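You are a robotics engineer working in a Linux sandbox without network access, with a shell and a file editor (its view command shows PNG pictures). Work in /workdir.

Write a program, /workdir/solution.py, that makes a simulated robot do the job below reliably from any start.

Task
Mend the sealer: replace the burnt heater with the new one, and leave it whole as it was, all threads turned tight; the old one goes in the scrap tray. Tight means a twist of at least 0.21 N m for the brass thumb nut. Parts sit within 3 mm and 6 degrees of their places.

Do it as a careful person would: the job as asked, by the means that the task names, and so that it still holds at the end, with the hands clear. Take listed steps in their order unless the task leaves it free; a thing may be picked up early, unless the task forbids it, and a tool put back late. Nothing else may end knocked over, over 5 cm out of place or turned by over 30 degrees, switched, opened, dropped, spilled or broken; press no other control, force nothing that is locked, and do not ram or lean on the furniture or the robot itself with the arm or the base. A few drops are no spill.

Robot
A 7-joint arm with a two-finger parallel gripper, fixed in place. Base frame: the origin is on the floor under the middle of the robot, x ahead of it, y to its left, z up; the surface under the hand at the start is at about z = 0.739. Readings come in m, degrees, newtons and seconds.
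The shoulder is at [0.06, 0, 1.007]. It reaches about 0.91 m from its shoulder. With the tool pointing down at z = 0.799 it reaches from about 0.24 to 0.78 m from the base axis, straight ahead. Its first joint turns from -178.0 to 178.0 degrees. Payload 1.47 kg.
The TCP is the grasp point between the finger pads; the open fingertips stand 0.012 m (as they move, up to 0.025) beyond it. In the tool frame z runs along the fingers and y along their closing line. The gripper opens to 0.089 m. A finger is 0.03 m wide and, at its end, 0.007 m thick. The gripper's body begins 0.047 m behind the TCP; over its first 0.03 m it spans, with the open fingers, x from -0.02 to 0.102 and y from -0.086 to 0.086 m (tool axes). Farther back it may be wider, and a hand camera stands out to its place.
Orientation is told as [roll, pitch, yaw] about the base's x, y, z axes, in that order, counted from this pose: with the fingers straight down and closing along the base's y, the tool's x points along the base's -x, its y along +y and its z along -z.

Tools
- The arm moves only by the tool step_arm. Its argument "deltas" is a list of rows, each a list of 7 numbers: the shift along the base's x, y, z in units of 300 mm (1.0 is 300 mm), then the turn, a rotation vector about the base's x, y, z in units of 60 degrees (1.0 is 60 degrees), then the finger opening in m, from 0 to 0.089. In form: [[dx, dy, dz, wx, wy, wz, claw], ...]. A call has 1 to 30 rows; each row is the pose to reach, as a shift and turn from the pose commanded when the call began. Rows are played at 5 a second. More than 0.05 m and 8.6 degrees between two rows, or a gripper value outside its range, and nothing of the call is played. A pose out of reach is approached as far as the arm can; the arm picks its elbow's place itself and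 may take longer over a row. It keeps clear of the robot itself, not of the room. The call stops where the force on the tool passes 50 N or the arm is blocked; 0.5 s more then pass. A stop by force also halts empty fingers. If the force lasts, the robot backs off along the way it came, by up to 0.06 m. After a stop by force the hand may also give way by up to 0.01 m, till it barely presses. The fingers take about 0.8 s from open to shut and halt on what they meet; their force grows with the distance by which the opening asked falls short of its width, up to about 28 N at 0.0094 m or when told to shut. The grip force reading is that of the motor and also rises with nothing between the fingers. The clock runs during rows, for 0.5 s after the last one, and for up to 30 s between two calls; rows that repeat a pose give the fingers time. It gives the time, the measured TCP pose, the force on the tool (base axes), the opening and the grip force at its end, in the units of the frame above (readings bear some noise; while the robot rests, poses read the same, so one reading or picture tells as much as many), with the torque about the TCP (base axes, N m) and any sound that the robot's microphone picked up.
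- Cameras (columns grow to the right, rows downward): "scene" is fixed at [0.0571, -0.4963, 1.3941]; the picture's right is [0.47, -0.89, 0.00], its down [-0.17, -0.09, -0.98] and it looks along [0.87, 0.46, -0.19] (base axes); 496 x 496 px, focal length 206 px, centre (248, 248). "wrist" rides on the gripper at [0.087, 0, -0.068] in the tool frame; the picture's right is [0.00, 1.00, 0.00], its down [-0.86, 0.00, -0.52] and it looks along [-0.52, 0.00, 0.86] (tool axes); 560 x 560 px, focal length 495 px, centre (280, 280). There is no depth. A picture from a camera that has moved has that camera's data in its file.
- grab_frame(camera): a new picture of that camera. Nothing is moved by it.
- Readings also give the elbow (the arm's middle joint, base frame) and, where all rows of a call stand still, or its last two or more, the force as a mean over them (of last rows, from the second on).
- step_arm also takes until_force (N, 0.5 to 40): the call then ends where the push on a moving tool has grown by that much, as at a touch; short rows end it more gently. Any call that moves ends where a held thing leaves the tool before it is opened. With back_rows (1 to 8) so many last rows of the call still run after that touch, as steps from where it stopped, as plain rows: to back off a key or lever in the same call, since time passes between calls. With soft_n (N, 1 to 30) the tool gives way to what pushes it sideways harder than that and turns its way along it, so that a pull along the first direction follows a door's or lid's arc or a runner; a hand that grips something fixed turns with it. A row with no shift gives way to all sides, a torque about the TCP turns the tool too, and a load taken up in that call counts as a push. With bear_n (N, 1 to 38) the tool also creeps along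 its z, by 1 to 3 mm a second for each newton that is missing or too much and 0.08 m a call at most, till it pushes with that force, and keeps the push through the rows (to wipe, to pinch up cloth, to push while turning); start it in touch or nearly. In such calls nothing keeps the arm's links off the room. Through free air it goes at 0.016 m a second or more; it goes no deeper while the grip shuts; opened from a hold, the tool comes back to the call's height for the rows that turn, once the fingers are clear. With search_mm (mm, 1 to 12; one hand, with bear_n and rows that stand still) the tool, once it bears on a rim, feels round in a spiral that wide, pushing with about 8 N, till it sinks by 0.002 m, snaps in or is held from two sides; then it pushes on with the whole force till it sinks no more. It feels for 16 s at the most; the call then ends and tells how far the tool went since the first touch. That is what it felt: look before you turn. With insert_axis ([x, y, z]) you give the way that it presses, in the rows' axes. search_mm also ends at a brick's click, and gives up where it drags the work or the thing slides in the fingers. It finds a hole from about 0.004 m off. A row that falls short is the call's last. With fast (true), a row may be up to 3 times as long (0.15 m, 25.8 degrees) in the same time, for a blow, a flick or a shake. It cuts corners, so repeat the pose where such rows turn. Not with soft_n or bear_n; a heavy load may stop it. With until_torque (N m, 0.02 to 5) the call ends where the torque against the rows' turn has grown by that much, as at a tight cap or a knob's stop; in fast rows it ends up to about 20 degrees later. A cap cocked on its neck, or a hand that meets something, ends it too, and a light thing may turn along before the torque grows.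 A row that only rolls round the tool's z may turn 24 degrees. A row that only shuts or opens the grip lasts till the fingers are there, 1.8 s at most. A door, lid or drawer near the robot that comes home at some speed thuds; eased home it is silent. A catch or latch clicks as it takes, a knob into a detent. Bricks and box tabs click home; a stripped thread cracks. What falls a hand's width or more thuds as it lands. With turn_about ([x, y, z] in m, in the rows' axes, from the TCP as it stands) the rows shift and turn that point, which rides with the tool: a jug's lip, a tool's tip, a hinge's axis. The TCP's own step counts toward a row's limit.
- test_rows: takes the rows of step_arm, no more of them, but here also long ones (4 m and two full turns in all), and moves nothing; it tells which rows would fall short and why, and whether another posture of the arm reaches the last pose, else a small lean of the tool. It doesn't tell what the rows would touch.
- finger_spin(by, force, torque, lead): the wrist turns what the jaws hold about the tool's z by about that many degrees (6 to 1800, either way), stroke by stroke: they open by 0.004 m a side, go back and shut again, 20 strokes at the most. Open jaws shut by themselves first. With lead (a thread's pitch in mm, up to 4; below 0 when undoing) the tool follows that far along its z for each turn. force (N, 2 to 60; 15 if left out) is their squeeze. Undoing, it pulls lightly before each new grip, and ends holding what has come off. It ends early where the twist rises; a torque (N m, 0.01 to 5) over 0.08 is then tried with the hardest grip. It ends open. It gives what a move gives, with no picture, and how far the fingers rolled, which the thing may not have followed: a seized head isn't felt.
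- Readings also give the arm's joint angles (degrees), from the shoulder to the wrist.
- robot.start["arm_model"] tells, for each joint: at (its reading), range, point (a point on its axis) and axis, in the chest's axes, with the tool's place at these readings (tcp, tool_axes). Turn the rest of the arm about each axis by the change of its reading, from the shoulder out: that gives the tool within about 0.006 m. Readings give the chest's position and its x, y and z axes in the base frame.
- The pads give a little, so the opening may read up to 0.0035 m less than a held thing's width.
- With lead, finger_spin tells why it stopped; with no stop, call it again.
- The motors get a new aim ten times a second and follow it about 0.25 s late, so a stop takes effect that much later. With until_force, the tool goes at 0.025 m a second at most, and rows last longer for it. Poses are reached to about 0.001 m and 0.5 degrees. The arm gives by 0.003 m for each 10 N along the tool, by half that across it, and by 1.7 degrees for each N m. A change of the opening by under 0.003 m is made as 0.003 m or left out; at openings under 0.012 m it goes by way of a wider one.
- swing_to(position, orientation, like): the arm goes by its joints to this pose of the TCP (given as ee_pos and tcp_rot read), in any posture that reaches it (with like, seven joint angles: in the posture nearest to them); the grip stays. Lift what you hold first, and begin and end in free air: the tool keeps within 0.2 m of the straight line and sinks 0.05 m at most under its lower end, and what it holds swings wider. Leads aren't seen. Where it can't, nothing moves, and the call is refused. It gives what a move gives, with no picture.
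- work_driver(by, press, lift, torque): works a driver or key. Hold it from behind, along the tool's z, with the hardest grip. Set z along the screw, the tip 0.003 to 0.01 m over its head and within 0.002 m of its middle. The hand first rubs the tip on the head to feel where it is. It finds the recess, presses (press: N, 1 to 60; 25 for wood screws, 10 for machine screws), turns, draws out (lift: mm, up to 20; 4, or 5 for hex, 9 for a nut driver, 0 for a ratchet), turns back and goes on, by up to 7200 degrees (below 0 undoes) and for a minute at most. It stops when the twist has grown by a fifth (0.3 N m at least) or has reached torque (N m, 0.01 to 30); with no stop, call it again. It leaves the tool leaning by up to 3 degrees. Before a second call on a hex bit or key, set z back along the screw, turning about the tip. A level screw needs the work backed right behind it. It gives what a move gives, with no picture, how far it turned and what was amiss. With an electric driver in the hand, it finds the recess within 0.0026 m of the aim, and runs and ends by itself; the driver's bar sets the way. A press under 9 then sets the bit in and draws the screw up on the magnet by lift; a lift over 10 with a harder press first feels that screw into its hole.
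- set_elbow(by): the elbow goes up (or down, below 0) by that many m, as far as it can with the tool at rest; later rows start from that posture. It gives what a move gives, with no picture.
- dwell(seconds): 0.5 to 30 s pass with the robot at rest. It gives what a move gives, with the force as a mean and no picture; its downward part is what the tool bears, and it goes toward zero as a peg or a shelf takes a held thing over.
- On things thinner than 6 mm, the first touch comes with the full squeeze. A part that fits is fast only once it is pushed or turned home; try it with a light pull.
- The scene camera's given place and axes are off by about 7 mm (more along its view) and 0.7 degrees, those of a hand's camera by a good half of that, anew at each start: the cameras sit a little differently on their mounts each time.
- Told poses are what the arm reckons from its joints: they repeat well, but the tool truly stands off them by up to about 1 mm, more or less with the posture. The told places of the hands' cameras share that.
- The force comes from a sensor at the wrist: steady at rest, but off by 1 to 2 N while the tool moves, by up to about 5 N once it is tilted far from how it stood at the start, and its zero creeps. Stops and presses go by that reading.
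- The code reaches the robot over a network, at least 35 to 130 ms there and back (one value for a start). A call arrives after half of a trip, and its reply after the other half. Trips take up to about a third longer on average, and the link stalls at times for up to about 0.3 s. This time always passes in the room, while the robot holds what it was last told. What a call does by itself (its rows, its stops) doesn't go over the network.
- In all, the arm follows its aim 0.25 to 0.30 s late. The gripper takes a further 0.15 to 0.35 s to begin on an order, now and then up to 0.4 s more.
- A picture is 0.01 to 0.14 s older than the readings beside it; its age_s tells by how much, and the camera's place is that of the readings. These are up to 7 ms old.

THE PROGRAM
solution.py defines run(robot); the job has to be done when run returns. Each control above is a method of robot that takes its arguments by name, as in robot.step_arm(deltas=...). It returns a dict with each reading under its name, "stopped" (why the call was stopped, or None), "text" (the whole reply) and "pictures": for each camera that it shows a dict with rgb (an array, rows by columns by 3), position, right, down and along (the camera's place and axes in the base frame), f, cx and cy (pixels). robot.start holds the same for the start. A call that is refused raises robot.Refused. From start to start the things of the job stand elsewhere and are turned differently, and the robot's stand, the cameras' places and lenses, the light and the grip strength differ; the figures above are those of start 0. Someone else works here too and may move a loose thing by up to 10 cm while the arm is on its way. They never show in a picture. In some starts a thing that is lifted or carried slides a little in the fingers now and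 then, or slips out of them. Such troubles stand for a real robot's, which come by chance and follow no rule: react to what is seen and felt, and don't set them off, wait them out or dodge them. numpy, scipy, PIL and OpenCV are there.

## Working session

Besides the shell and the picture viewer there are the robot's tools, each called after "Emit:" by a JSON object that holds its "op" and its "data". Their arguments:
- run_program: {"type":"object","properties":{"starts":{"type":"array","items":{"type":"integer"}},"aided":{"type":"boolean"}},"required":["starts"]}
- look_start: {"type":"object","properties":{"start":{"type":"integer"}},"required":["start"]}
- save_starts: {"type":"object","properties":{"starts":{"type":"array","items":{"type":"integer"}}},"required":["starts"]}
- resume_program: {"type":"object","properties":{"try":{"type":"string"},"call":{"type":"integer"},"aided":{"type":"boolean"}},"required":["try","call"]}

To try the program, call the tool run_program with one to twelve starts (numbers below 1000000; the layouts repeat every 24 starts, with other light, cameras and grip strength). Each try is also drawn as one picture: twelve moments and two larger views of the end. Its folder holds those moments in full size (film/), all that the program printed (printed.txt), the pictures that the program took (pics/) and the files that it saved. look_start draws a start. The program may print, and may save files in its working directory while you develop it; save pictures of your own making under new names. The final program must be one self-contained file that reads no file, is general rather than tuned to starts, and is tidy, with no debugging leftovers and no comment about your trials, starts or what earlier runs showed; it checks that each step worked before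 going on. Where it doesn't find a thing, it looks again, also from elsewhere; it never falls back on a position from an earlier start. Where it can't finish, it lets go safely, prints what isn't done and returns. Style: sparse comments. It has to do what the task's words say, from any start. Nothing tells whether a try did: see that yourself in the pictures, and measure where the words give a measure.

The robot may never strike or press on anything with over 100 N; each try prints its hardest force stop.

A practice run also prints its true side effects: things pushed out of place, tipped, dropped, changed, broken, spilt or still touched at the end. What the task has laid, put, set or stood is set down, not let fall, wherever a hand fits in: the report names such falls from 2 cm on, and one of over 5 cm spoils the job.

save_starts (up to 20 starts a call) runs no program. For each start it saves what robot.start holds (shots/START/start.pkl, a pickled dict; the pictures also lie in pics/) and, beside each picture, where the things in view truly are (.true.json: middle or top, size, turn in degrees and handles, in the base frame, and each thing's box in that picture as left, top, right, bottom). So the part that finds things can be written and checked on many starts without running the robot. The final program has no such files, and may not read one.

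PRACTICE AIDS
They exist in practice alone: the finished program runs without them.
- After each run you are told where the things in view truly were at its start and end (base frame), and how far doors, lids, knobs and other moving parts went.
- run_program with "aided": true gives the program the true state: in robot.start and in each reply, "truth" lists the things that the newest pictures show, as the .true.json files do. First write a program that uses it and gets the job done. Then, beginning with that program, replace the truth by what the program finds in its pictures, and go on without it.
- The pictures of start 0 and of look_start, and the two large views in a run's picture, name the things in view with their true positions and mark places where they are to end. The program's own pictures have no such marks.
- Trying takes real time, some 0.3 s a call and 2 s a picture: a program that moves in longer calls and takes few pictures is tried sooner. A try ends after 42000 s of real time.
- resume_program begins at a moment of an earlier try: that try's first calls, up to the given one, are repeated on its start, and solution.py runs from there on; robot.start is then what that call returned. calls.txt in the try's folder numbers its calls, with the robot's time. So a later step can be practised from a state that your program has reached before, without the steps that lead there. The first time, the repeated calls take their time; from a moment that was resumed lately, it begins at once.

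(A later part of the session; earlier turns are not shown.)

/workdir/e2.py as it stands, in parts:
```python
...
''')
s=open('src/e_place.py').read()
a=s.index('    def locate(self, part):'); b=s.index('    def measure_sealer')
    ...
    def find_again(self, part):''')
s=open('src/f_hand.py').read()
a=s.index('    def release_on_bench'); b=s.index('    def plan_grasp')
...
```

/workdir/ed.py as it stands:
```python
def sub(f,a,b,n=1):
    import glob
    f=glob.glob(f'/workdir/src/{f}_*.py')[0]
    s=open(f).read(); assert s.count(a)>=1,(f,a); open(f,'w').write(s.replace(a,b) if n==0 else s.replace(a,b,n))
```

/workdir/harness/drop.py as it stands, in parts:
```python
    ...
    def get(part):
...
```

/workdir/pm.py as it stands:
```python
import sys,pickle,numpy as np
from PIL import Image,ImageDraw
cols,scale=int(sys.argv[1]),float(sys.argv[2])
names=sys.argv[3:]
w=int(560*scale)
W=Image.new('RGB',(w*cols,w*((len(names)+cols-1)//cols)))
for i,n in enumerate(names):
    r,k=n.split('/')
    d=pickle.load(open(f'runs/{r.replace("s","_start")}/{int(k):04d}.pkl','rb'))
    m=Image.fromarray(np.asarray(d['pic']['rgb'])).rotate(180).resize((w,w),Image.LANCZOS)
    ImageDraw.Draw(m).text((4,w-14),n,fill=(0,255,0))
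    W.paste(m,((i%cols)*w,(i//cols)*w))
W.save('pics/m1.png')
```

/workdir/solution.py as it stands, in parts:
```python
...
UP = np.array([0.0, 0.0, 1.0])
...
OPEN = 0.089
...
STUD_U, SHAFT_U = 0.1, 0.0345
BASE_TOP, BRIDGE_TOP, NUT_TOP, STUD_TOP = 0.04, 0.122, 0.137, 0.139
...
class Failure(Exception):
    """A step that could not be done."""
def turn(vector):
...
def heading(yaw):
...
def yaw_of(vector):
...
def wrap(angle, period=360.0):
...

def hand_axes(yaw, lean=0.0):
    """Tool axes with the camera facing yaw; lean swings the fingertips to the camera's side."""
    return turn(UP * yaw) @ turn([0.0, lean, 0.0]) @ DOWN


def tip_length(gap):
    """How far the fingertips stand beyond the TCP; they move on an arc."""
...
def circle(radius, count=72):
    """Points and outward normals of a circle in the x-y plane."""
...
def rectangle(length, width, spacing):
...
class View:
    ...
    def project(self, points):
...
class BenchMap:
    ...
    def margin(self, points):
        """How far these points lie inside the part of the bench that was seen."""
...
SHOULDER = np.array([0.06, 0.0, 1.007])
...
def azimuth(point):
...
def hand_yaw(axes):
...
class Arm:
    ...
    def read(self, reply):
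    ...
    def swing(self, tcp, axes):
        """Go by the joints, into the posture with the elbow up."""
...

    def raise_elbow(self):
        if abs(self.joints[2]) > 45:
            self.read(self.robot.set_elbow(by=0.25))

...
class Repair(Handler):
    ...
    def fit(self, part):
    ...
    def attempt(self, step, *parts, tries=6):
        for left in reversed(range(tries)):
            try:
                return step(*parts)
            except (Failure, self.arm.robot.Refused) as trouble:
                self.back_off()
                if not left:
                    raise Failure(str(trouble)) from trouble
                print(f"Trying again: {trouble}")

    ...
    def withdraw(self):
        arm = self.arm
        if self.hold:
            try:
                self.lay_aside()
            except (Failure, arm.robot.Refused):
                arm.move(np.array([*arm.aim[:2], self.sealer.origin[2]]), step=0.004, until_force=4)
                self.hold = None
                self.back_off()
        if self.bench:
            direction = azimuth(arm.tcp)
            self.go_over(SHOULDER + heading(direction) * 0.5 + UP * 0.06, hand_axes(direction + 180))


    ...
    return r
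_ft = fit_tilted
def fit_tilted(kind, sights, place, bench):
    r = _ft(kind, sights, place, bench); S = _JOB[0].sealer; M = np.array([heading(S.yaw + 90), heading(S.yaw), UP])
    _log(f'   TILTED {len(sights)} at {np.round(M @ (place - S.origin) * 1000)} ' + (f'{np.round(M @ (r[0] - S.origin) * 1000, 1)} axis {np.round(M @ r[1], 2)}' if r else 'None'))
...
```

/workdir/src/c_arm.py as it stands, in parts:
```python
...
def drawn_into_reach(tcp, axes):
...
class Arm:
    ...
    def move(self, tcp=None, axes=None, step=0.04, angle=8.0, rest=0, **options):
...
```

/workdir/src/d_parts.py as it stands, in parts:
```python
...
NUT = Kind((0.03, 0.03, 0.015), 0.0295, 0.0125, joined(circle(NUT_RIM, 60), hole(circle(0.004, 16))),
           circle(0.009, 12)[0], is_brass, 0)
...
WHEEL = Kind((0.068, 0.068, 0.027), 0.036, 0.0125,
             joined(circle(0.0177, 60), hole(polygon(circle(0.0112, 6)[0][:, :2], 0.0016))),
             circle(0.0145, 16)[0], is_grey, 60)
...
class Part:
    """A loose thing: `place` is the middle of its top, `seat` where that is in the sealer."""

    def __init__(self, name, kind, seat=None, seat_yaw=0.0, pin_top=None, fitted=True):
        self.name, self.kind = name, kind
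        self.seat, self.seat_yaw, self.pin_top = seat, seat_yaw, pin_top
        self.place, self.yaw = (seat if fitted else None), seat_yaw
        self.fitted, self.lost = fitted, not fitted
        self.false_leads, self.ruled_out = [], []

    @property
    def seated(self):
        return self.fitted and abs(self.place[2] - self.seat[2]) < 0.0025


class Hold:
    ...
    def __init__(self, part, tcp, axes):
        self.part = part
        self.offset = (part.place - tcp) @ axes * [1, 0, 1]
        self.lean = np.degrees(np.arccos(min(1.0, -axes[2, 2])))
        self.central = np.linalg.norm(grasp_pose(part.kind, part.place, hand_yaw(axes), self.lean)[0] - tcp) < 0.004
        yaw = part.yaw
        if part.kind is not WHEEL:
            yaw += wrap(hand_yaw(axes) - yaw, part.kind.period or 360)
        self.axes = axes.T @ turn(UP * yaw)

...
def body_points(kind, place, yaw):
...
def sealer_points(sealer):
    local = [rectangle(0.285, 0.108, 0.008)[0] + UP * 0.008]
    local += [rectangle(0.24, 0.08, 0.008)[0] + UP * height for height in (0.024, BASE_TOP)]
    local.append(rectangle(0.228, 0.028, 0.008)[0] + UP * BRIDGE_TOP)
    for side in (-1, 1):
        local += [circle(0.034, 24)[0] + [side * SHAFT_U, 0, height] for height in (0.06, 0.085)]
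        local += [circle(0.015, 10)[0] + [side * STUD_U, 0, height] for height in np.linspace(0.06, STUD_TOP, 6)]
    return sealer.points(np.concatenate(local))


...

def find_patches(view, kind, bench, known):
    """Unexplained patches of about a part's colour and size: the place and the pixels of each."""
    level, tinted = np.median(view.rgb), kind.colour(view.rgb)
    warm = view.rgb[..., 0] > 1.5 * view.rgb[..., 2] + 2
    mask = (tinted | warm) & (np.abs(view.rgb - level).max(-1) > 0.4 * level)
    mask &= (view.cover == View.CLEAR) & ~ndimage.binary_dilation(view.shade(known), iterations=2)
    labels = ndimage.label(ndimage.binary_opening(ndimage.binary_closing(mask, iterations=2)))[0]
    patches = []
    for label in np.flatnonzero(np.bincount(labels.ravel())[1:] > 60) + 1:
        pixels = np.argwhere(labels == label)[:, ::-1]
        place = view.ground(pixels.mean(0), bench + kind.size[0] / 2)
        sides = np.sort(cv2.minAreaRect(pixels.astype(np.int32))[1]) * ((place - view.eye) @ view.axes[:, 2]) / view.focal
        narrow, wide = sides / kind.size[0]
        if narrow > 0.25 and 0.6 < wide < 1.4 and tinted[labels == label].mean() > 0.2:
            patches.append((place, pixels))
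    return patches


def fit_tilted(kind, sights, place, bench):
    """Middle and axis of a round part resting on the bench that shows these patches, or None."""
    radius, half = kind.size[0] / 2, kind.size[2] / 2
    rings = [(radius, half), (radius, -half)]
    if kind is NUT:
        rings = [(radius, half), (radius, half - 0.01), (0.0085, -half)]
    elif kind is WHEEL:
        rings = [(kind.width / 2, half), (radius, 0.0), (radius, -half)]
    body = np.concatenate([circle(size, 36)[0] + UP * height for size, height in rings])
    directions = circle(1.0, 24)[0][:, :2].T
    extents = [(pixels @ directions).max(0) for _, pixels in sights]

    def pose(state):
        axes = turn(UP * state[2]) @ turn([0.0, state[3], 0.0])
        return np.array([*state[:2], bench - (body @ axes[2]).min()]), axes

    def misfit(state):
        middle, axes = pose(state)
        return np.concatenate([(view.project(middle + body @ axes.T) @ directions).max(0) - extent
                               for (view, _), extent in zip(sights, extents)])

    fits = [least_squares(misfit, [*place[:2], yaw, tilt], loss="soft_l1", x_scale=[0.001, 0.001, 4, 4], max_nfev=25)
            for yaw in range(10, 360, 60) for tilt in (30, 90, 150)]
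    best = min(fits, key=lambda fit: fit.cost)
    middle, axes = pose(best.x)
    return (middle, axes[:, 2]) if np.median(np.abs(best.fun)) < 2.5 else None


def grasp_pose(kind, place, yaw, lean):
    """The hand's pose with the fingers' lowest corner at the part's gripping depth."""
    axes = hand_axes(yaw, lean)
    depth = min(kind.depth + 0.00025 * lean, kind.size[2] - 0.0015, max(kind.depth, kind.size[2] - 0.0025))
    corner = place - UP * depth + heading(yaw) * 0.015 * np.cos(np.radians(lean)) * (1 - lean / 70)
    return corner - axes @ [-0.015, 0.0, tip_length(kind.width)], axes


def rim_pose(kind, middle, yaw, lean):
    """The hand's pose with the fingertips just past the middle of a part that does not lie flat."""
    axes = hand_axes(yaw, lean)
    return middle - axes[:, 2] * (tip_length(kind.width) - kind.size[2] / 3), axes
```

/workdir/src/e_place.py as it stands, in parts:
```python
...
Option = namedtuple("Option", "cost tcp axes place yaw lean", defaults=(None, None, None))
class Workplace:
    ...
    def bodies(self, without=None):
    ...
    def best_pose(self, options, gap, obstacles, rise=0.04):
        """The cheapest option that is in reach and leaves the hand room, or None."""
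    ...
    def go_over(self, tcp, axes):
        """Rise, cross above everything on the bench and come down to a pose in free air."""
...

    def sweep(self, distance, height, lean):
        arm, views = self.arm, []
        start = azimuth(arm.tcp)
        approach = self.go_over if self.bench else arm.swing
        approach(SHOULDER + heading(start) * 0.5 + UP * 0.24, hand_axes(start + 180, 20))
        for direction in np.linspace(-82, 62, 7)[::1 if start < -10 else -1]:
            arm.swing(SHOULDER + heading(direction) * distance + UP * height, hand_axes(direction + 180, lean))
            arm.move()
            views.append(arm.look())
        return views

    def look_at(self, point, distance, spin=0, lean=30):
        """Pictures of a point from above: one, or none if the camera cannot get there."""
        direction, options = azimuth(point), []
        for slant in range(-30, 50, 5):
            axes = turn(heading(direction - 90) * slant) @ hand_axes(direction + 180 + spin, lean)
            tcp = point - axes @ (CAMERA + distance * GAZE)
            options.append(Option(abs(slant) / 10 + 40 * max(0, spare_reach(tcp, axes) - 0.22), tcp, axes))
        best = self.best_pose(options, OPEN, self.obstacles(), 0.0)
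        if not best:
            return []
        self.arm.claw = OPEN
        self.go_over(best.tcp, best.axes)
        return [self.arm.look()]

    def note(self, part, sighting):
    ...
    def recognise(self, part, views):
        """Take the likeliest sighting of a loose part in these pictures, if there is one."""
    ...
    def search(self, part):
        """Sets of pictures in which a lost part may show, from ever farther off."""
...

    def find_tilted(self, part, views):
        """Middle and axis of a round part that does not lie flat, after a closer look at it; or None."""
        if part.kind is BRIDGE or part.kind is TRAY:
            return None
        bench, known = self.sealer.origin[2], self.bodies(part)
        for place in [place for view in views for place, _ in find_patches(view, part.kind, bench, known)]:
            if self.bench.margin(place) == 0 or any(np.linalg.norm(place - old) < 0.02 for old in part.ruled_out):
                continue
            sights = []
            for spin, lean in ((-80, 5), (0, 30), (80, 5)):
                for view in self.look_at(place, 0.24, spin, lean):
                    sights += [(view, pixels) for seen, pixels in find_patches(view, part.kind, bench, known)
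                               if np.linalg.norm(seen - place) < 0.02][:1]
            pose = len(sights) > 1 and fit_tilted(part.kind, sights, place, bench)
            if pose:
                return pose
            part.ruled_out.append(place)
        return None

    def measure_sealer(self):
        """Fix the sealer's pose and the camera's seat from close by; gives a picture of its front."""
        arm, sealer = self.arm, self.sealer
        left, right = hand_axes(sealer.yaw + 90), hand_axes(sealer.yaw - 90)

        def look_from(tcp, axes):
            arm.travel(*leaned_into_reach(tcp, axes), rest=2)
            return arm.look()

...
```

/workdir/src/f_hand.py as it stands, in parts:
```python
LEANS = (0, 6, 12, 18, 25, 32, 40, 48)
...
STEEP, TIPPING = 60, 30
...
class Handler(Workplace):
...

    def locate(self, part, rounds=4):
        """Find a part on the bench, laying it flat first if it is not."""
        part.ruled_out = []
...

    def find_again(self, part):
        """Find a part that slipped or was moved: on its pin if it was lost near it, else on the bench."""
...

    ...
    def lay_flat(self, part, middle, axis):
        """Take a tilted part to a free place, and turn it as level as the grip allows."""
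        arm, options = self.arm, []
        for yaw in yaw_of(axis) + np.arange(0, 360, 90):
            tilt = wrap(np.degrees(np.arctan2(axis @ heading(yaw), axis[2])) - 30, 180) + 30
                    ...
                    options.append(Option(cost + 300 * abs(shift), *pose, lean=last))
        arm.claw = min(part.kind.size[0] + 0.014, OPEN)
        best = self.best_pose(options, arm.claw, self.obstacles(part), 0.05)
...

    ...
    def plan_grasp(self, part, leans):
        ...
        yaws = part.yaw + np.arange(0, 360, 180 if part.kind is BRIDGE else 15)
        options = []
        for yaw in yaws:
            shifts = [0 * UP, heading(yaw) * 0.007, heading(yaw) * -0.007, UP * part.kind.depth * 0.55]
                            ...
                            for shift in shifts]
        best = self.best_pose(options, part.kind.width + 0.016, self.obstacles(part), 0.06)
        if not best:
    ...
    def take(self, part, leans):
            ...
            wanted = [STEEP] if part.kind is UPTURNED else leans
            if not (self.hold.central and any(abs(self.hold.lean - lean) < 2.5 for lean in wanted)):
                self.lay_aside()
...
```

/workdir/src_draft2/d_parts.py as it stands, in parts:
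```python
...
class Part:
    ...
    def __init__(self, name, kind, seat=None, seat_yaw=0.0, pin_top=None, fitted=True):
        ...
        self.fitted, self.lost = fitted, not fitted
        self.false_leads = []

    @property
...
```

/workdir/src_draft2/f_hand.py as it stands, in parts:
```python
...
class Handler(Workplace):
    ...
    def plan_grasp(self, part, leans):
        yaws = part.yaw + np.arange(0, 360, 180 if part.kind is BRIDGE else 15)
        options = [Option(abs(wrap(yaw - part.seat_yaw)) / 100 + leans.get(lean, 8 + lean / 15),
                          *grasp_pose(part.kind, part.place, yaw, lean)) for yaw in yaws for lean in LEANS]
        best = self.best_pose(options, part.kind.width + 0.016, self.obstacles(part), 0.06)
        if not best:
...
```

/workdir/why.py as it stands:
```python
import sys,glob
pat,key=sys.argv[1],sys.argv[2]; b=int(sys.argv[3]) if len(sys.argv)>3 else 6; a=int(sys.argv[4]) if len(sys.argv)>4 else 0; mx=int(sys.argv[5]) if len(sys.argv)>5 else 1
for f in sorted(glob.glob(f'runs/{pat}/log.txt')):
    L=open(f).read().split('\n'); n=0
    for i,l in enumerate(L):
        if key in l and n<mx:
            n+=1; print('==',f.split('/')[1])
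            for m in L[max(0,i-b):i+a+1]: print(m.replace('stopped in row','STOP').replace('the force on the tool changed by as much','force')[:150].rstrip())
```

```bash
cd /workdir && python3 pm.py 4 0.7 013s15/225 013s15/229 013s19/229 013s19/235; python3 why.py '013_start20' 'PRINT' 14 3 1; grep -c elbow runs/013_*/log.txt;  python3 why.py '013_start17' 'raise_elbow' 1 1 3
```

```text
== 013_start20
276 t499 get.take.turn_over.tip_down.put_tilted.travel p271.9,-154.8,33.6 r0.1,-29.8,162.0 F-0.4,-0.9,-0.3 T0.11,-0.04,-0.08 g48.4 q60,30,-22,114,41,6
277 t500 get.take.turn_over.tip_down.travel p271.0,-154.8,83.5 r0.1,-29.7,162.0 F-0.3,-0.4,-0.4 T0.05,0.01,-0.04 g48.4 q61,24,-23,114,37,67,35
278 t505 get.take.turn_over.locate.search.look_at.go_over p288.1,-118.8,217.6 r0.2,10.0,-128.1 F-0.4,-0.1,0.0 T0.06,0.05,0.01 g88.4 q67,-0,-15,122,-0,
279 LOOK get.take.turn_over.locate.search.look_at left thumb nut
   FIND 0.89 [0.3 5.5 0.1] y0.0 | 0.37 [-104.   111.2  -17.9] y0.0
280 t510 get.take.pick_up.go_over p271.0,-157.6,87.6 r-0.1,-0.1,130.3 F-0.5,-0.3,-0.1 T0.09,0.02,0.01 g88.4 q70,11,-19,130,6,39,96
281 LOOK get.take.pick_up.sight left thumb nut
   FIND 0.83 [ 0.3 -0.5  0. ] y0.0
   FIND 0.30 [-0.1  0.   0. ] y0.0
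282 t512 get.take.pick_up.reach_down.travel p271.2,-157.1,52.8 r-0.1,-0.1,130.4 F-0.3,0.1,-0.1 T0.04,0.05,0.00 g45.5 q69,16,-18,131,9,34,94
283 t515 get.take.pick_up.reach_down p270.9,-157.0,27.4 r0.0,-0.1,130.4 F-0.2,-0.3,-0.1 T0.05,-0.01,0.01 g45.5 q68,20,-16,131,11,30,92
284 t517 get.take.pick_up.close_on.jaws p270.9,-157.1,27.4 r0.0,-0.1,130.4 F-0.2,-0.3,0.1 T0.04,-0.01,0.01 g0.0 q68,20,-16,131,11,30,92
285 t518 back_off p270.9,-157.1,27.4 r0.0,-0.1,130.4 F-0.4,-0.2,0.0 T0.06,0.02,0.00 g0.0 q68,20,-16,131,11,30,92
286 t520 back_off p271.3,-157.2,178.3 r-0.1,0.0,130.4 F-0.4,-0.2,-0.4 T0.07,0.03,0.01 g0.0 q69,2,-18,125,1,54,100
PRINT Trying again: the left thumb nut was not gripped
287 t525 get.find_again.locate.search.look_at.go_over p279.1,-115.7,218.5 r-0.1,9.8,-129.1 F-0.3,-0.3,-0.6 T0.07,0.01,0.00 g88.9 q65,0,-14,122,0,48,-0
288 LOOK get.find_again.locate.search.look_at left thumb nut
   FIND 0.86 [-64.8   9.3 -11.2] y0.0 | 0.34 [-103.4  108.3  -18. ] y0.0
runs/013_start15/log.txt:3
runs/013_start17/log.txt:36
runs/013_start19/log.txt:10
runs/013_start20/log.txt:10
== 013_start17
255 t436 get.find_again.locate.search.look_at.go_over p180.6,-57.3,217.4 r-0.1,10.2,165.1 F0.1,-0.1,0.3 T-0.01,0.00,0.00 g88.8 q40,8,-57,114,9,51,-6
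256 t437 get.find_again.locate.search.look_at.go_over.raise_elbow p180.7,-57.4,217.4 r-0.1,10.2,165.1 F-0.2,-0.2,0.2 T0.02,-0.02,0.01 g88.8 q40,8,-57,
257 LOOK get.find_again.locate.search.look_at left thumb nut
== 013_start17
259 t444 get.take.pick_up.go_over p89.9,-95.8,86.7 r0.2,0.2,-3.5 F-0.1,0.2,0.6 T0.01,0.04,-0.01 g88.8 q34,43,-69,112,47,60,127
260 t446 get.take.pick_up.go_over.raise_elbow p89.7,-95.6,87.4 r0.0,0.1,-3.6 F-0.1,-0.2,-0.2 T0.01,-0.01,0.00 g88.8 q-1,21,-25,115,12,47,150
261 LOOK get.take.pick_up.sight left thumb nut
== 013_start17
290 t498 get.take.turn_over.tip_down.put_tilted.go_over p290.4,-76.1,72.0 r0.2,-30.1,108.6 F0.3,0.2,-0.7 T-0.03,0.05,0.01 g28.9 q116,-49,-119,105,-16,
291 t499 get.take.turn_over.tip_down.put_tilted.go_over.raise_elbow p290.2,-75.5,72.0 r0.1,-30.1,108.6 F0.2,-0.1,-0.2 T-0.04,-0.01,-0.01 g28.9 q152,-3
292 t501 get.take.turn_over.tip_down.put_tilted.travel p290.5,-76.9,41.2 r0.2,-30.2,108.6 F-0.0,-0.1,-0.4 T-0.02,0.00,-0.02 g28.9 q149,-33,-159,106,17
```

View /workdir/pics/m1.png

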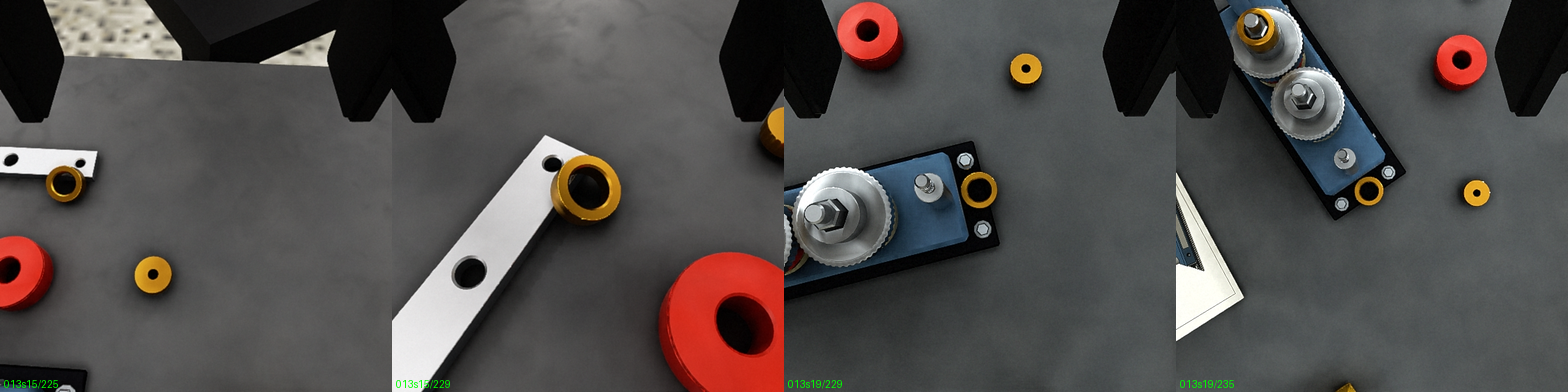

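```bash
cd /workdir && cat > e4.py <<'EOF'
from ed import sub
s=open('src/d_parts.py').read()
a=s.index('def fit_tilted'); b=s.index('def grasp_pose')
s=s[:a]+'''def fit_solid(kind, sights, place):
    """Middle and axis of the round part that shows these patches, or None."""
    radius, half = kind.size[0] / 2, kind.size[2] / 2
    rings = [(radius, half), (radius, -half)]
    if kind is NUT:
        rings = [(radius, half), (radius, half - 0.01), (0.0085, -half)]
    elif kind is WHEEL:
        rings = [(kind.width / 2, half), (radius, 0.0), (radius, -half)]
    body = np.concatenate([circle(size, 36)[0] + UP * height for size, height in rings])
    directions = circle(1.0, 24)[0][:, :2].T
    extents = [(pixels @ directions).max(0) for _, pixels in sights]

    def axes_of(state):
        return turn(UP * state[3]) @ turn([0.0, state[4], 0.0])

    def misfit(state):
        points = state[:3] + body @ axes_of(state).T
        return np.concatenate([(view.project(points) @ directions).max(0) - extent
                               for (view, _), extent in zip(sights, extents)])

    fits = [least_squares(misfit, [*place, yaw, tilt], loss="soft_l1", x_scale=[0.001] * 3 + [4, 4], max_nfev=30)
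            for yaw in range(10, 360, 60) for tilt in (30, 90, 150)]
    best = min(fits, key=lambda fit: fit.cost)
    return (best.x[:3], axes_of(best.x)[:, 2]) if np.median(np.abs(best.fun)) < 2.5 else None


'''+s[b:]
open('src/d_parts.py','w').write(s)
sub('d','''def find_patches(view, kind, bench, known):''','''def find_patches(view, kind, height, known):''')
sub('d','''bench + kind.size[0] / 2)''','''height)''')
sub('d','''(tip_length(kind.width) - kind.size[2] / 3)''','''(tip_length(kind.size[0]) - kind.size[2] / 3)''')
sub('d','''        self.central = np.linalg.norm(grasp_pose(part.kind, part.place, hand_yaw(axes), self.lean)[0] - tcp) < 0.004
''','')
sub('d','''rectangle(0.285, 0.108, 0.008)[0] + UP * 0.008]''','''rectangle(0.285, 0.108, 0.008)[0] + UP * 0.006]''')
sub('d','''rectangle(0.24, 0.08, 0.008)''','''rectangle(0.232, 0.08, 0.008)''')
sub('d','''        self.false_leads, self.ruled_out = [], []
''','''        self.false_leads = []
''')
s=open('src/e_place.py').read()
a=s.index('    def find_tilted'); b=s.index('    def measure_sealer')
s=s[:a]+'''    def patches(self, part, view):
        """Patches that could be a round part in any pose, leaving out known things of a like colour."""
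        known = self.bodies(part)
        if part.kind.colour in (is_brass, is_red):
            known = [body_points(other.kind, other.place, other.yaw) for other in self.parts
                     if not (other.lost or other is part or other.kind.colour is is_grey)]
            stack = np.concatenate([circle(0.03, 24)[0] + UP * BASE_TOP, circle(0.026, 24)[0] + UP * BRIDGE_TOP])
            known += [self.sealer.points(stack + [u, 0, 0]) for u in (-SHAFT_U, SHAFT_U)] + [self.leaflet]
        found = find_patches(view, part.kind, self.sealer.origin[2] + 0.02, known)
        return [(place, pixels) for place, pixels in found if self.bench.margin(place) > 0]

    def inspect(self, part, place):
        """Middle and axis of a round part near this place, by looks from three sides; or None."""
        sights = []
        for spin, lean in ((-80, 5), (0, 30), (80, 5)):
            for view in self.look_at(place, 0.26, spin, lean):
                sights += [(view, pixels) for seen, pixels in self.patches(part, view)
                           if np.linalg.norm(seen - place) < 0.035][:1]
        return fit_solid(part.kind, sights, place) if len(sights) > 1 else None

'''+s[b:]
open('src/e_place.py','w').write(s)
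sub('e','''    def sweep(self''','''    def stand_clear(self):
        """Draw the hand up and in, and unwind the shoulder there if it has turned itself round."""
        direction = azimuth(self.arm.tcp)
        pose = SHOULDER + heading(direction) * 0.47 + UP * 0.08, hand_axes(direction + 180)
        self.go_over(*pose)
        if self.arm.wound_up:
            self.arm.swing(*pose)

    def sweep(self''')
sub('e','''        self.arm.claw = OPEN
        self.go_over(best.tcp, best.axes)''','''        self.arm.claw = OPEN
        if self.arm.wound_up:
            self.stand_clear()
        self.go_over(best.tcp, best.axes)''')
sub('c','''    def raise_elbow''','''    @property
    def wound_up(self):
        return abs(self.joints[2]) > 90

    def raise_elbow''')
sub('g','''            direction = azimuth(arm.tcp)
            self.go_over(SHOULDER + heading(direction) * 0.5 + UP * 0.06, hand_axes(direction + 180))
''','''            self.stand_clear()
''')
sub('g','''                return step(*parts)''','''                if self.bench and self.arm.wound_up:
                    self.stand_clear()
                return step(*parts)''')
s=open('src/f_hand.py').read()
a=s.index('    def locate('); b=s.index('    def find_again')
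s=s[:a]+'''    def locate(self, part, rounds=3):
        """Find a loose part; one that lies askew or where a pick has failed is first moved to a free place."""
        tried = []
        for views in self.search(part):
            seen = self.recognise(part, views)
            movable = rounds and part.kind.size[0] == part.kind.size[1]
            if seen and not (movable and is_near(part.place, part.false_leads)):
                return
            leads = [part.place] if seen else [place for view in views for place, _ in self.patches(part, view)]
            for place in leads if movable else []:
                pose = not is_near(place, tried) and self.inspect(part, place)
                tried.append(place)
                if pose:
                    part.lost, part.false_leads = True, []
                    self.lay_flat(part, *pose)
                    return self.locate(part, rounds - 1)
            if seen:
                return
        part.false_leads = []
        raise Failure(f"the {part.name} was not found")

'''+s[b:]
a=s.index('        for yaw in yaw_of(axis) + np.arange(0, 360, 90):'); b=s.index('        arm.claw = min(part.kind.size[0] + 0.014')
s=s[:a]+'''        for yaw in yaw_of(axis) + np.arange(0, 360, 15 if abs(axis[2]) > 0.97 else 90):
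            tilt = wrap(np.degrees(np.arctan2(axis @ heading(yaw), axis[2])) - 30, 180) + 30
            for lean in (-20, -10, *LEANS):
                last = np.clip(lean - tilt, -TIPPING, TIPPING)
                upright = (hand_axes(yaw, last) @ hand_axes(yaw, lean).T @ axis)[2]
                cost = abs(lean) / 30 + 12 * (1 - abs(upright)) + (upright < 0)
                for shift in (0 * UP, UP * 0.003, heading(yaw) * 0.007, heading(yaw) * -0.007):
                    pose = rim_pose(part.kind, middle + shift, yaw, lean)
                    options.append(Option(cost + 2 * shift.any(), *pose, lean=last))
'''+s[b:]
a=s.index('        options = []\n        for yaw in yaws:'); b=s.index('        best = self.best_pose(options, part.kind.width + 0.016')
s=s[:a]+'''        options = [Option(abs(wrap(yaw - part.seat_yaw)) / 100 + leans.get(lean, 8 + lean / 15),
                          *grasp_pose(part.kind, part.place, yaw, lean)) for yaw in yaws for lean in {*LEANS, *leans}]
'''+s[b:]
open('src/f_hand.py','w').write(s)
sub('f','''            if not (self.hold.central and any(abs(self.hold.lean - lean) < 2.5 for lean in wanted)):''','''            if all(abs(self.hold.lean - lean) > 2.5 for lean in wanted):''')
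sub('a','''def hand_axes(''','''def is_near(point, others, distance=0.015):
    return any(np.linalg.norm((point - other)[:2]) < distance for other in others)


def hand_axes(''')
sub('z','''_ft = fit_tilted
def fit_tilted(kind, sights, place, bench):
    r = _ft(kind, sights, place, bench);''','''_ft = fit_solid
def fit_solid(kind, sights, place):
    r = _ft(kind, sights, place);''')
EOF
python3 e4.py; ./build.sh && cat harness/drop.py >> solution.py && echo "NSTEPS=4; ORDER=['collar','left thumb nut','collar','right thumb nut','new heater','collar','left thumb nut','right thumb nut','collar']" >> solution.py && python3 -c "exec(open('solution.py').read())"
```

```text
(no output)
```

Emit:
{"op": "run_program", "data": {"starts": [15,19,21,22,23], "aided": true}}

```text
start 15: the program ran to its end; ended at 1122 s after 618 calls; force stops 0; side effects: none; picture: runs/014_start15/film.png
truly, at the start (base frame, m): insulating washer middle [0.524, 0.448, 0.784], turned -33.0 degrees; insulating washer middle [0.582, 0.411, 0.784], turned -33.0 degrees; heater middle [0.434, 0.369, 0.75], turned -116.0 degrees; heater middle [0.582, 0.411, 0.8], turned -33.0 degrees; knurled fin wheel middle [0.524, 0.448, 0.825], turned -33.0 degrees; knurled fin wheel middle [0.582, 0.411, 0.825], turned -33.0 degrees; bronze wheel collar middle [0.524, 0.448, 0.844], turned -33.0 degrees; bronze wheel collar middle [0.582, 0.411, 0.844], turned -33.0 degrees; bearing bridge middle [0.553, 0.43, 0.856], turned -33.0 degrees; brass thumb nut middle [0.468, 0.483, 0.869], turned -33.0 degrees; brass thumb nut middle [0.637, 0.376, 0.869], turned -33.0 degrees; burnt heater middle [0.523, 0.448, 0.8], turned -33.0 degrees; scrap tray top [0.355, 0.613,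 0.743], turned -125.0 degrees
truly, at the end (base frame, m): heater middle [0.252, 0.48, 0.75], turned -117.0 degrees; knurled fin wheel middle [0.524, 0.448, 0.825], turned -33.0 degrees; knurled fin wheel middle [0.582, 0.411, 0.825], turned -33.0 degrees; bronze wheel collar middle [0.276, 0.369, 0.745], turned 179.0 degrees; bronze wheel collar middle [0.582, 0.411, 0.844], turned -33.0 degrees; bearing bridge middle [0.435, 0.244, 0.744], turned -32.0 degrees; brass thumb nut middle [0.353, 0.415, 0.747], turned -130.0 degrees; brass thumb nut middle [0.624, 0.242, 0.747], turned -158.0 degrees; scrap tray top [0.355, 0.613, 0.743], turned -125.0 degrees; scrap tray middle [0.355, 0.613, 0.754], turned -125.0 degrees
Trying again: the collar is not where it was
collar[90][0] left t[180, 0][0, 0] collar[151][180] right [0, 180][0, 0] new he[0][0] collar[0][0] left t[180, 0][0] right [0, 180][0, 0] collar[180][180]

start 19: the program ran to its end; ended at 1170 s after 642 calls; force stops 0; side effects: none; picture: runs/014_start19/film.png
truly, at the start (base frame, m): insulating washer middle [0.669, -0.16, 0.788], turned -82.0 degrees; insulating washer middle [0.678, -0.228, 0.788], turned -82.0 degrees; heater middle [0.498, -0.149, 0.754], turned 40.0 degrees; heater middle [0.678, -0.228, 0.804], turned -82.0 degrees; knurled fin wheel middle [0.669, -0.16, 0.828], turned -82.0 degrees; knurled fin wheel middle [0.678, -0.228, 0.828], turned -82.0 degrees; bearing bridge middle [0.673, -0.194, 0.86], turned -82.0 degrees; brass thumb nut middle [0.66, -0.095, 0.872], turned -82.0 degrees; brass thumb nut middle [0.687, -0.293, 0.872], turned -82.0 degrees; burnt heater middle [0.669, -0.16, 0.804], turned -82.0 degrees; scrap tray top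 [0.812, 0.188, 0.747], turned -82.0 degrees
truly, at the end (base frame, m): insulating washer middle [0.669, -0.16, 0.788], turned -82.0 degrees; insulating washer middle [0.678, -0.228, 0.788], turned -82.0 degrees; heater middle [0.507, -0.156, 0.754], turned 22.0 degrees; heater middle [0.678, -0.228, 0.804], turned -82.0 degrees; knurled fin wheel middle [0.669, -0.16, 0.828], turned -82.0 degrees; knurled fin wheel middle [0.678, -0.228, 0.828], turned -82.0 degrees; bronze wheel collar middle [0.561, 0.033, 0.749], turned 176.0 degrees; bronze wheel collar middle [0.678, -0.228, 0.848], turned -82.0 degrees; bearing bridge middle [0.449, -0.326, 0.748], turned -82.0 degrees; brass thumb nut middle [0.532, -0.052, 0.75], turned -56.0 degrees; brass thumb nut middle [0.557, -0.373, 0.75], turned -153.0 degrees; burnt heater middle [0.669, -0.16, 0.804], turned -82.0 degrees; scrap tray top [0.812, 0.188, 0.747], turned -82.0 degrees; scrap tray middle [0.812, 0.188, 0.758], turned -82.0 degrees
Trying again: the left thumb nut is not where it was
collar[0][0] left t[180, 0][0, 0] collar[180][180] right [][0, 0] new he[90][0] collar[0][0] left t[180, 0][0, 0] right [0, 180][0, 0] collar[180][180]

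start 21: the program ran to its end; ended at 928 s after 554 calls; force stops 0; side effects: none; picture: runs/014_start21/film.png
truly, at the start (base frame, m): insulating washer middle [0.653, 0.232, 0.777], turned -52.0 degrees; insulating washer middle [0.696, 0.178, 0.777], turned -52.0 degrees; heater middle [0.567, 0.117, 0.743], turned 160.0 degrees; heater middle [0.696, 0.178, 0.793], turned -52.0 degrees; knurled fin wheel middle [0.653, 0.232, 0.817], turned -52.0 degrees; knurled fin wheel middle [0.696, 0.178, 0.817], turned -52.0 degrees; bearing bridge middle [0.675, 0.205, 0.849], turned -52.0 degrees; brass thumb nut middle [0.613, 0.284, 0.861], turned -52.0 degrees; brass thumb nut middle [0.737, 0.127, 0.861], turned -52.0 degrees; burnt heater middle [0.653, 0.232, 0.793], turned -52.0 degrees; scrap tray top [0.6, 0.605, 0.736], turned -52.0 degrees
truly, at the end (base frame, m): 
Trying again: a move was stopped (stopped in row 5: the held thing left the tool; the commanded pose is now th
Trying again: a move was stopped (stopped in row 3: the held thing left the tool; the commanded pose is now th
Trying again: a move was stopped (the arm fell short)
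Trying again: a move was stopped (the arm fell short)
Trying again: a move was stopped (the arm fell short)
Trying again: a move was stopped (the arm fell short)
collar[180][180] left t[180, 0][0, 0] collar[180][180] right [][] new he[][] collar[0][0] left t[0] a move was stopped (the arm fell short) a move was stopped (the arm fell short) collar[][180]

start 22: the program ran to its end; ended at 1162 s after 629 calls; force stops 0; side effects: none; picture: runs/014_start22/film.png
truly, at the start (base frame, m): insulating washer middle [0.467, -0.525, 0.776], turned -122.0 degrees; insulating washer middle [0.43, -0.584, 0.776], turned -122.0 degrees; heater middle [0.326, -0.532, 0.742], turned 154.0 degrees; heater middle [0.43, -0.584, 0.792], turned -122.0 degrees; knurled fin wheel middle [0.467, -0.525, 0.817], turned -122.0 degrees; knurled fin wheel middle [0.43, -0.584, 0.817], turned -122.0 degrees; bronze wheel collar middle [0.467, -0.525, 0.836], turned -122.0 degrees; bronze wheel collar middle [0.43, -0.584, 0.836], turned -122.0 degrees; bearing bridge middle [0.448, -0.555, 0.848], turned -122.0 degrees; brass thumb nut middle [0.501, -0.47, 0.861], turned -122.0 degrees; brass thumb nut middle [0.396, -0.64, 0.861], turned -122.0 degrees; burnt heater middle [0.467, -0.525, 0.792], turned -122.0 degrees; scrap tray top [0.799, -0.348, 0.735], turned -122.0 degrees
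truly, at the end (base frame, m): heater middle [0.606, -0.3, 0.742], turned 0.0 degrees; knurled fin wheel middle [0.467, -0.525, 0.817], turned -122.0 degrees; knurled fin wheel middle [0.43, -0.584, 0.817], turned -122.0 degrees; bronze wheel collar middle [0.506, -0.308, 0.737], turned -14.0 degrees; bronze wheel collar middle [0.43, -0.584, 0.836], turned -122.0 degrees; bearing bridge middle [0.26, -0.439, 0.736], turned -122.0 degrees; brass thumb nut middle [0.43, -0.357, 0.739], turned 46.0 degrees; brass thumb nut middle [0.261, -0.629, 0.739], turned 13.0 degrees; scrap tray top [0.799, -0.348, 0.735], turned -122.0 degrees; scrap tray middle [0.799, -0.348, 0.746], turned -122.0 degrees
Trying again: the new heater is not where it was
collar[0][0] left t[0, 0][0, 0] collar[0][0] right [0, 180][0, 0] new he[180][180] collar[90][0] left t[180, 0][0, 0] right [][0, 0] collar[0][0]

start 23: the program ran to its end; ended at 971 s after 574 calls; force stops 0; side effects: none; picture: runs/014_start23/film.png
truly, at the start (base frame, m): insulating washer middle [0.624, 0.236, 0.777], turned -58.0 degrees; insulating washer middle [0.661, 0.177, 0.777], turned -58.0 degrees; heater middle [0.53, 0.397, 0.743], turned -115.0 degrees; heater middle [0.661, 0.177, 0.793], turned -58.0 degrees; knurled fin wheel middle [0.624, 0.236, 0.818], turned -58.0 degrees; knurled fin wheel middle [0.661, 0.177, 0.818], turned -58.0 degrees; bronze wheel collar middle [0.624, 0.236, 0.837], turned -58.0 degrees; bearing bridge middle [0.643, 0.206, 0.849], turned -58.0 degrees; brass thumb nut middle [0.589, 0.291, 0.862], turned -58.0 degrees; brass thumb nut middle [0.696, 0.122, 0.862], turned -58.0 degrees; burnt heater middle [0.624, 0.236, 0.793], turned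 -58.0 degrees; scrap tray top [0.612, 0.612, 0.736], turned -58.0 degrees
truly, at the end (base frame, m): heater middle [0.504, 0.428, 0.743], turned 173.0 degrees; knurled fin wheel middle [0.624, 0.236, 0.818], turned -58.0 degrees; knurled fin wheel middle [0.661, 0.177, 0.818], turned -58.0 degrees; bronze wheel collar middle [0.419, 0.375, 0.738], turned -158.0 degrees; bronze wheel collar middle [0.661, 0.177, 0.837], turned -58.0 degrees; bearing bridge middle [0.49, 0.111, 0.737], turned -58.0 degrees; scrap tray top [0.612, 0.612, 0.736], turned -58.0 degrees; scrap tray middle [0.612, 0.612, 0.747], turned -58.0 degrees
Trying again: a move was stopped (stopped in row 15: the held thing left the tool; the commanded pose is now t
collar[167][180] left t[][0] collar[180][180] right [0, 0][0, 0] new he[90][0] collar[167][166] left t[][] right [][] collar[180][180]
```

```bash
cd /workdir; sed -i 's/\[:150\]/[:int(__import__("os").environ.get("W",150))]/' why.py; W=175 python3 why.py '014_start21' 'PRINT Trying again: a move was stopped (the arm' 14 8 1 | sed -E 's/ F[-0-9.,]+ T[-0-9.,]+//'; grep -E 'TILTED' -B0 runs/014_*/log.txt | cut -c6-120; grep -E 'TRUTH fell.*(90|151|167)\)' runs/014_*/log.txt | cut -c6-120
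```

```text
== 014_start21
TRUTH fell left thumb nut [([-161.0, -120.0, 9.0], 0)]
477 t815 get.find_again.locate.search.look_at.go_over p141.9,-77.7,217.9 r-0.2,10.0,-150.1 g88.7 q151,-14,-118,114,-16,50,11
478 t816 get.find_again.locate.search.look_at.go_over.raise_elbow p142.0,-77.3,217.8 r-0.2,10.0,-150.1 g88.7 q174,-9,-142,115,-7,49,5
479 LOOK get.find_again.locate.search.look_at left thumb nut
   FIND 0.83 [ -8.7 -41.8  -1.4] y0.0 | 0.37 [  22.8 -103.3    4.4] y0.0
480 t821 get.take.pick_up.go_over p186.5,-118.6,86.8 r-0.1,0.0,128.5 g88.7 q161,-28,-124,121,-32,47,109
481 t822 get.take.pick_up.go_over.raise_elbow p185.9,-118.4,87.0 r-0.1,0.0,128.5 g88.7 q166,-25,-130,122,-28,45,105
482 LOOK get.take.pick_up.sight left thumb nut
   FIND 0.67 [ 1.  1. -0.] y0.0
   FIND 0.63 [-2.9 -0.1  0. ] y0.0
483 t825 get.take.pick_up.go_over p197.5,-116.0,87.3 r0.2,43.3,117.9 g88.7 q175,-80,-92,104,-97,127,156
484 t826 back_off p197.6,-116.2,87.3 r0.3,43.3,118.0 g88.7 q175,-80,-92,104,-97,127,156
485 t828 back_off p197.5,-116.4,178.2 r0.3,43.3,118.0 g88.7 q175,-71,-86,100,-89,130,152
486 t829 back_off.raise_elbow p197.4,-116.5,178.2 r0.2,43.5,117.5 g88.7 q175,-62,-93,100,-82,122,151
PRINT Trying again: a move was stopped (the arm fell short)
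487 t830 stand_clear.go_over p194.8,-116.3,274.3 r-0.2,43.2,117.0 g88.7 q175,-52,-90,93,-76,125,144
488 t831 back_off p195.2,-116.3,274.0 r-0.2,43.3,117.0 g88.7 q175,-52,-90,93,-76,125,144
489 t832 back_off p195.2,-116.3,273.9 r-0.2,43.3,117.0 g88.7 q175,-52,-90,93,-76,125,144
490 t832 back_off.raise_elbow p195.1,-116.2,273.9 r-0.2,43.3,117.0 g88.7 q175,-50,-92,93,-74,123,143
PRINT Trying again: a move was stopped (the arm fell short)
491 t833 stand_clear.go_over p193.2,-116.4,292.4 r-0.4,42.8,116.4 g88.7 q175,-47,-92,92,-72,123,141
492 t834 back_off p193.3,-116.4,292.4 r-0.4,42.9,116.4 g88.7 q175,-47,-92,92,-72,123,141
493 t835 back_off p193.3,-116.4,292.4 r-0.4,42.9,116.4 g88.7 q175,-47,-92,92,-72,123,141
014_start15/log.txt:   TILTED 3 at [  79. -191.   20.] [  76.3 -192.9   15.3] axis [ 0.5  -0.87 -0.  ]

014_start15/log.txt:   TILTED 3 at [ 109. -205.   12.] [ 107.3 -203.4   12.6] axis [-0.21 -0.44 -0.88]

014_start19/log.txt:   TILTED 3 at [  68. -122.   15.] [  68.2 -123.2    8.3] axis [ 0.1  -0.08 -0.99]

014_start19/log.txt:   TILTED 3 at [  67. -175.   20.] [  64.3 -171.8   27.4] axis [ 1.    0.01 -0.01]

014_start21/log.txt:   TILTED 3 at [-237. -113.   20.] [-238.5 -112.8   14.7] axis [ 0.92 -0.39 -0.  ]

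014_start22/log.txt:   TILTED 3 at [ -78. -214.   22.] [ -79.9 -210.6   21.9] axis [ 0.02 -0.05  1.  ]

014_start22/log.txt:   TILTED 3 at [ 137. -100.   20.] [ 135.9 -101.3   15.5] axis [-0.37  0.93 -0.01]

014_start22/log.txt:   TILTED 3 at [  -5. -107.   20.] [ -20.5 -111.6    9.8] axis [-0.19 -0.17 -0.97]

014_start23/log.txt:   TILTED 3 at [198.  -8.  20.] [198.5  -6.2  27.5] axis [ 0.68 -0.74 -0.  ]
014_start15/log.txt:TRUTH fell collar [([77.0, -194.0, 16.0], 90)]
014_start15/log.txt:TRUTH fell collar [([108.0, -204.0, 13.0], 151)]
014_start19/log.txt:TRUTH fell new heater [([65.0, -172.0, 27.0], 90)]
014_start22/log.txt:TRUTH fell collar [([136.0, -100.0, 18.0], 90)]
014_start23/log.txt:TRUTH fell collar [([95.0, -61.0, 9.0], 167)]
014_start23/log.txt:TRUTH fell new heater [([197.0, -6.0, 27.0], 90)]
014_start23/log.txt:TRUTH fell collar [([146.0, 48.0, 9.0], 167)]
```

```bash
cd /workdir && cat > e5.py <<'EOF'
from ed import sub
sub('e','''        """Draw the hand up and in, and unwind the shoulder there if it has turned itself round."""
        direction = azimuth(self.arm.tcp)
        pose = SHOULDER + heading(direction) * 0.47 + UP * 0.08, hand_axes(direction + 180)
        self.go_over(*pose)
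        if self.arm.wound_up:
            self.arm.swing(*pose)
''','''        """Draw the hand up and in, and unwind the shoulder there if it has turned itself round."""
        arm = self.arm
        direction = azimuth(arm.tcp)
        tcp, axes = SHOULDER + heading(direction) * 0.47 + UP * 0.08, hand_axes(direction + 180)
        arm.move(*drawn_into_reach(np.array([*arm.aim[:2], tcp[2]]), arm.aim_axes))
        arm.move(tcp, axes)
        if arm.wound_up or np.linalg.norm(arm.tcp - tcp) > 0.02:
            arm.swing(tcp, axes)
''')
sub('e','''        if self.arm.wound_up:
            self.stand_clear()
        self.go_over(best.tcp, best.axes)''','''        self.go_over(best.tcp, best.axes)''')
sub('e','''        arm = self.arm
        hang = ''','''        arm = self.arm
        if arm.wound_up:
            self.stand_clear()
        hang = ''')
sub('g','''                if self.bench and self.arm.wound_up:
                    self.stand_clear()
''','')
sub('c','''abs(self.joints[2]) > 90''','''abs(self.joints[2]) > 80''')
EOF
python3 e5.py; sed -n '/def locate/,/def pull/p;/def put_tilted/,/def slide_on/p' src/f_hand.py; python3 why.py '014_start22' 'PRINT' 6 40 1 | grep -E 'LOOK|FIND|==|PRINT|TRUTH|TILT'
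```

```text
    def locate(self, part, rounds=3):
        """Find a loose part; one that lies askew or where a pick has failed is first moved to a free place."""
        tried = []
        for views in self.search(part):
            seen = self.recognise(part, views)
            movable = rounds and part.kind.size[0] == part.kind.size[1]
            if seen and not (movable and is_near(part.place, part.false_leads)):
                return
            leads = [part.place] if seen else [place for view in views for place, _ in self.patches(part, view)]
            for place in leads if movable else []:
                pose = not is_near(place, tried) and self.inspect(part, place)
                tried.append(place)
                if pose:
                    part.lost, part.false_leads = True, []
                    self.lay_flat(part, *pose)
                    return self.locate(part, rounds - 1)
            if seen:
                return
        part.false_leads = []
        raise Failure(f"the {part.name} was not found")

    def find_again(self, part):
        """Find a part that slipped or was moved: on its pin if it was lost near it, else on the bench."""
        if part.kind is UPTURNED:
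            part.kind = NUT
        if part.place is not None and np.linalg.norm((part.place - part.seat)[:2]) < 0.06:
            self.hover_over_seat(part)
            heights = np.arange(0, part.pin_top + part.kind.size[2] - part.seat[2], 0.007)
            part.fitted = self.sight_on_pin(part, self.arm.look(), heights, 0.4)
        if not part.fitted:
            self.locate(part)

    def pull(self, rise, step, force):
    def put_tilted(self, part, offset, height, leans, slack):
        """Lower a part, with its middle at this offset in the hand, onto a place with room for these leans."""
        arm, obstacles, options = self.arm, self.obstacles(part), []
        gap = arm.gap + 0.02
        for place, cost in sorted(self.free_places(part, obstacles), key=lambda free: free[1])[:120]:
            middle = place + UP * (height - part.kind.size[2])
            for yaw in azimuth(place) + np.array([-110, -80, 80, 110]):
                twist = abs(wrap(yaw - hand_yaw(arm.axes)))
                first, *later = [Option(cost + twist / 100, middle - hand_axes(yaw, lean) @ offset, hand_axes(yaw, lean),
                                        middle, yaw) for lean in leans]
                if all(self.best_pose([option], gap, obstacles) for option in later):
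                    options.append(first)
        best = self.best_pose(options, gap, obstacles)
        if not best:
            raise Failure(f"there is no room to turn the {part.name}")
        self.go_over(best.tcp + UP * 0.04, best.axes)
        part.place = best.place
        arm.travel(best.tcp + UP * 0.01, step=0.012, rest=1)
        if not arm.move(best.tcp - UP * 0.03, step=0.001, until_force=3):
            raise Failure(f"the {part.name} was not set down")
        self.hold, part.lost = None, True
        arm.jaws(arm.gap + slack)
        arm.travel(arm.aim + UP * 0.002)
        return best

    def tip_down(self, part, middle, lean):
        """Grip the part whose middle is between the fingers and put it down with the hand at this lean."""
        arm = self.arm
        arm.jaws(0.0)
        part.place = middle
        if arm.gap < 0.006:
            raise Failure(f"the {part.name} was not gripped")
        offset = (middle - arm.tcp) @ arm.axes * [1, 0, 1]
        arm.travel(arm.aim + UP * 0.03, step=0.015)
        self.put_tilted(part, offset, part.kind.size[0] / 2, [lean], 0.02)
        arm.travel(arm.aim + UP * 0.05, step=0.02)

    def lay_flat(self, part, middle, axis):
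        """Take a tilted part to a free place, and turn it as level as the grip allows."""
        arm, options = self.arm, []
        for yaw in yaw_of(axis) + np.arange(0, 360, 15 if abs(axis[2]) > 0.97 else 90):
            tilt = wrap(np.degrees(np.arctan2(axis @ heading(yaw), axis[2])) - 30, 180) + 30
            for lean in (-20, -10, *LEANS):
                last = np.clip(lean - tilt, -TIPPING, TIPPING)
                upright = (hand_axes(yaw, last) @ hand_axes(yaw, lean).T @ axis)[2]
                cost = abs(lean) / 30 + 12 * (1 - abs(upright)) + (upright < 0)
                for shift in (0 * UP, UP * 0.003, heading(yaw) * 0.007, heading(yaw) * -0.007):
                    pose = rim_pose(part.kind, middle + shift, yaw, lean)
                    options.append(Option(cost + 2 * shift.any(), *pose, lean=last))
        arm.claw = min(part.kind.size[0] + 0.014, OPEN)
        best = self.best_pose(options, arm.claw, self.obstacles(part), 0.05)
        if not best:
            raise Failure(f"the hand cannot get at the {part.name}")
        self.go_over(best.tcp + UP * 0.05, best.axes)
        if arm.move(best.tcp, step=0.003, until_force=5):
            arm.travel(arm.aim + UP * 0.002)
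        self.tip_down(part, middle, best.lean)

    def turn_over(self):
        """Right the held nut: stand it on its rim, grip it anew and tip it onto its boss."""
        nut = self.held
        disc = self.hold.offset - 0.01 * self.hold.axes[:, 2]
        stood = self.put_tilted(nut, disc, NUT.size[0] / 2, [STEEP - 90, TIPPING], 0.007)
        nut.kind = NUT
        self.arm.travel(*rim_pose(NUT, stood.place, stood.yaw, TIPPING), angle=6, rest=2)
        self.tip_down(nut, stood.place, -TIPPING)
        self.locate(nut)

    def plan_grasp(self, part, leans):
        leans = {STEEP: 0.0} if part.kind is UPTURNED else leans
        yaws = part.yaw + np.arange(0, 360, 180 if part.kind is BRIDGE else 15)
        options = [Option(abs(wrap(yaw - part.seat_yaw)) / 100 + leans.get(lean, 8 + lean / 15),
                          *grasp_pose(part.kind, part.place, yaw, lean)) for yaw in yaws for lean in {*LEANS, *leans}]
        best = self.best_pose(options, part.kind.width + 0.016, self.obstacles(part), 0.06)
        if not best:
            part.lost = True
            part.false_leads.append(part.place)
            raise Failure(f"the hand cannot get at the {part.name}")
        return best.tcp, best.axes

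    def pick_up(self, part, leans):
        arm = self.arm
        for _ in range(3):
            tcp, axes = self.plan_grasp(part, leans)
            arm.claw = OPEN
            self.go_over(tcp + UP * 0.06, axes)
            kind, place, yaw = part.kind, part.place, part.yaw
            self.sight(part, 0.04, FAINT if kind is UPTURNED else PLAIN)
            if part.kind is kind and np.linalg.norm(part.place - place) < 0.004 and abs(part.yaw - yaw) < 5:
                break
        self.reach_down(part, tcp + part.place - place, turn(UP * (part.yaw - yaw)) @ axes)
        self.close_on(part)
        self.hold = None
        self.sight(part, 0.006, FAINT)
        self.hold = Hold(part, arm.tcp, arm.axes)
        arm.travel(arm.aim + UP * 0.03, step=0.015)

    def take(self, part, leans):
        """Get a part in hand with one of these leans (each with a cost), by way of the bench if need be."""
        for _ in range(5):
            if self.held is not part:
                if part.fitted:
                    self.lift_off(part)
                else:
                    self.pick_up(part, leans)
            wanted = [STEEP] if part.kind is UPTURNED else leans
            if all(abs(self.hold.lean - lean) > 2.5 for lean in wanted):
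                self.lay_aside()
            elif part.kind is UPTURNED:
                self.turn_over()
            else:
                return
        raise Failure(f"no grip on the {part.name} suits where it has to go")

    def slide_on(self, part, yaw, short=0.0):
== 014_start22
   FIND 0.71 [-56.   80.2 -26.2] y0.0
388 LOOK get.take.pick_up.sight new heater
   FIND 0.32 [-7.6 -5.3  0. ] y0.0
PRINT Trying again: the new heater is not where it was
392 LOOK get.find_again.locate.search.look_at new heater
   FIND 0.65 [-3.2 -3.6 -0.8] y0.0
394 LOOK get.find_again.locate.inspect.look_at new heater
396 LOOK get.find_again.locate.inspect.look_at new heater
398 LOOK get.find_again.locate.inspect.look_at new heater
   TILTED 3 at [ -78. -214.   22.] [ -79.9 -210.6   21.9] axis [ 0.02 -0.05  1.  ]
410 LOOK get.find_again.locate.locate.search.look_at new heater
   FIND 0.84 [ 0.4 -2.6  0.2] y0.0
412 LOOK get.take.pick_up.sight new heater
   FIND 0.77 [ 0.  -0.8 -0. ] y0.0
416 LOOK get.take.pick_up.sight new heater
   FIND 0.75 [-0.   0.3  0. ] y0.0
TRUTH held new heater [([301.0, 1.0, 42.0], 180)]
420 LOOK remove.lay_aside.set_down.has_slid new heater true-held heater [-0.4 -1.  -0.9] yaw 0.0 tilt 180
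   FIND 0.75 [0.1 0.2 0. ] y0.0
```

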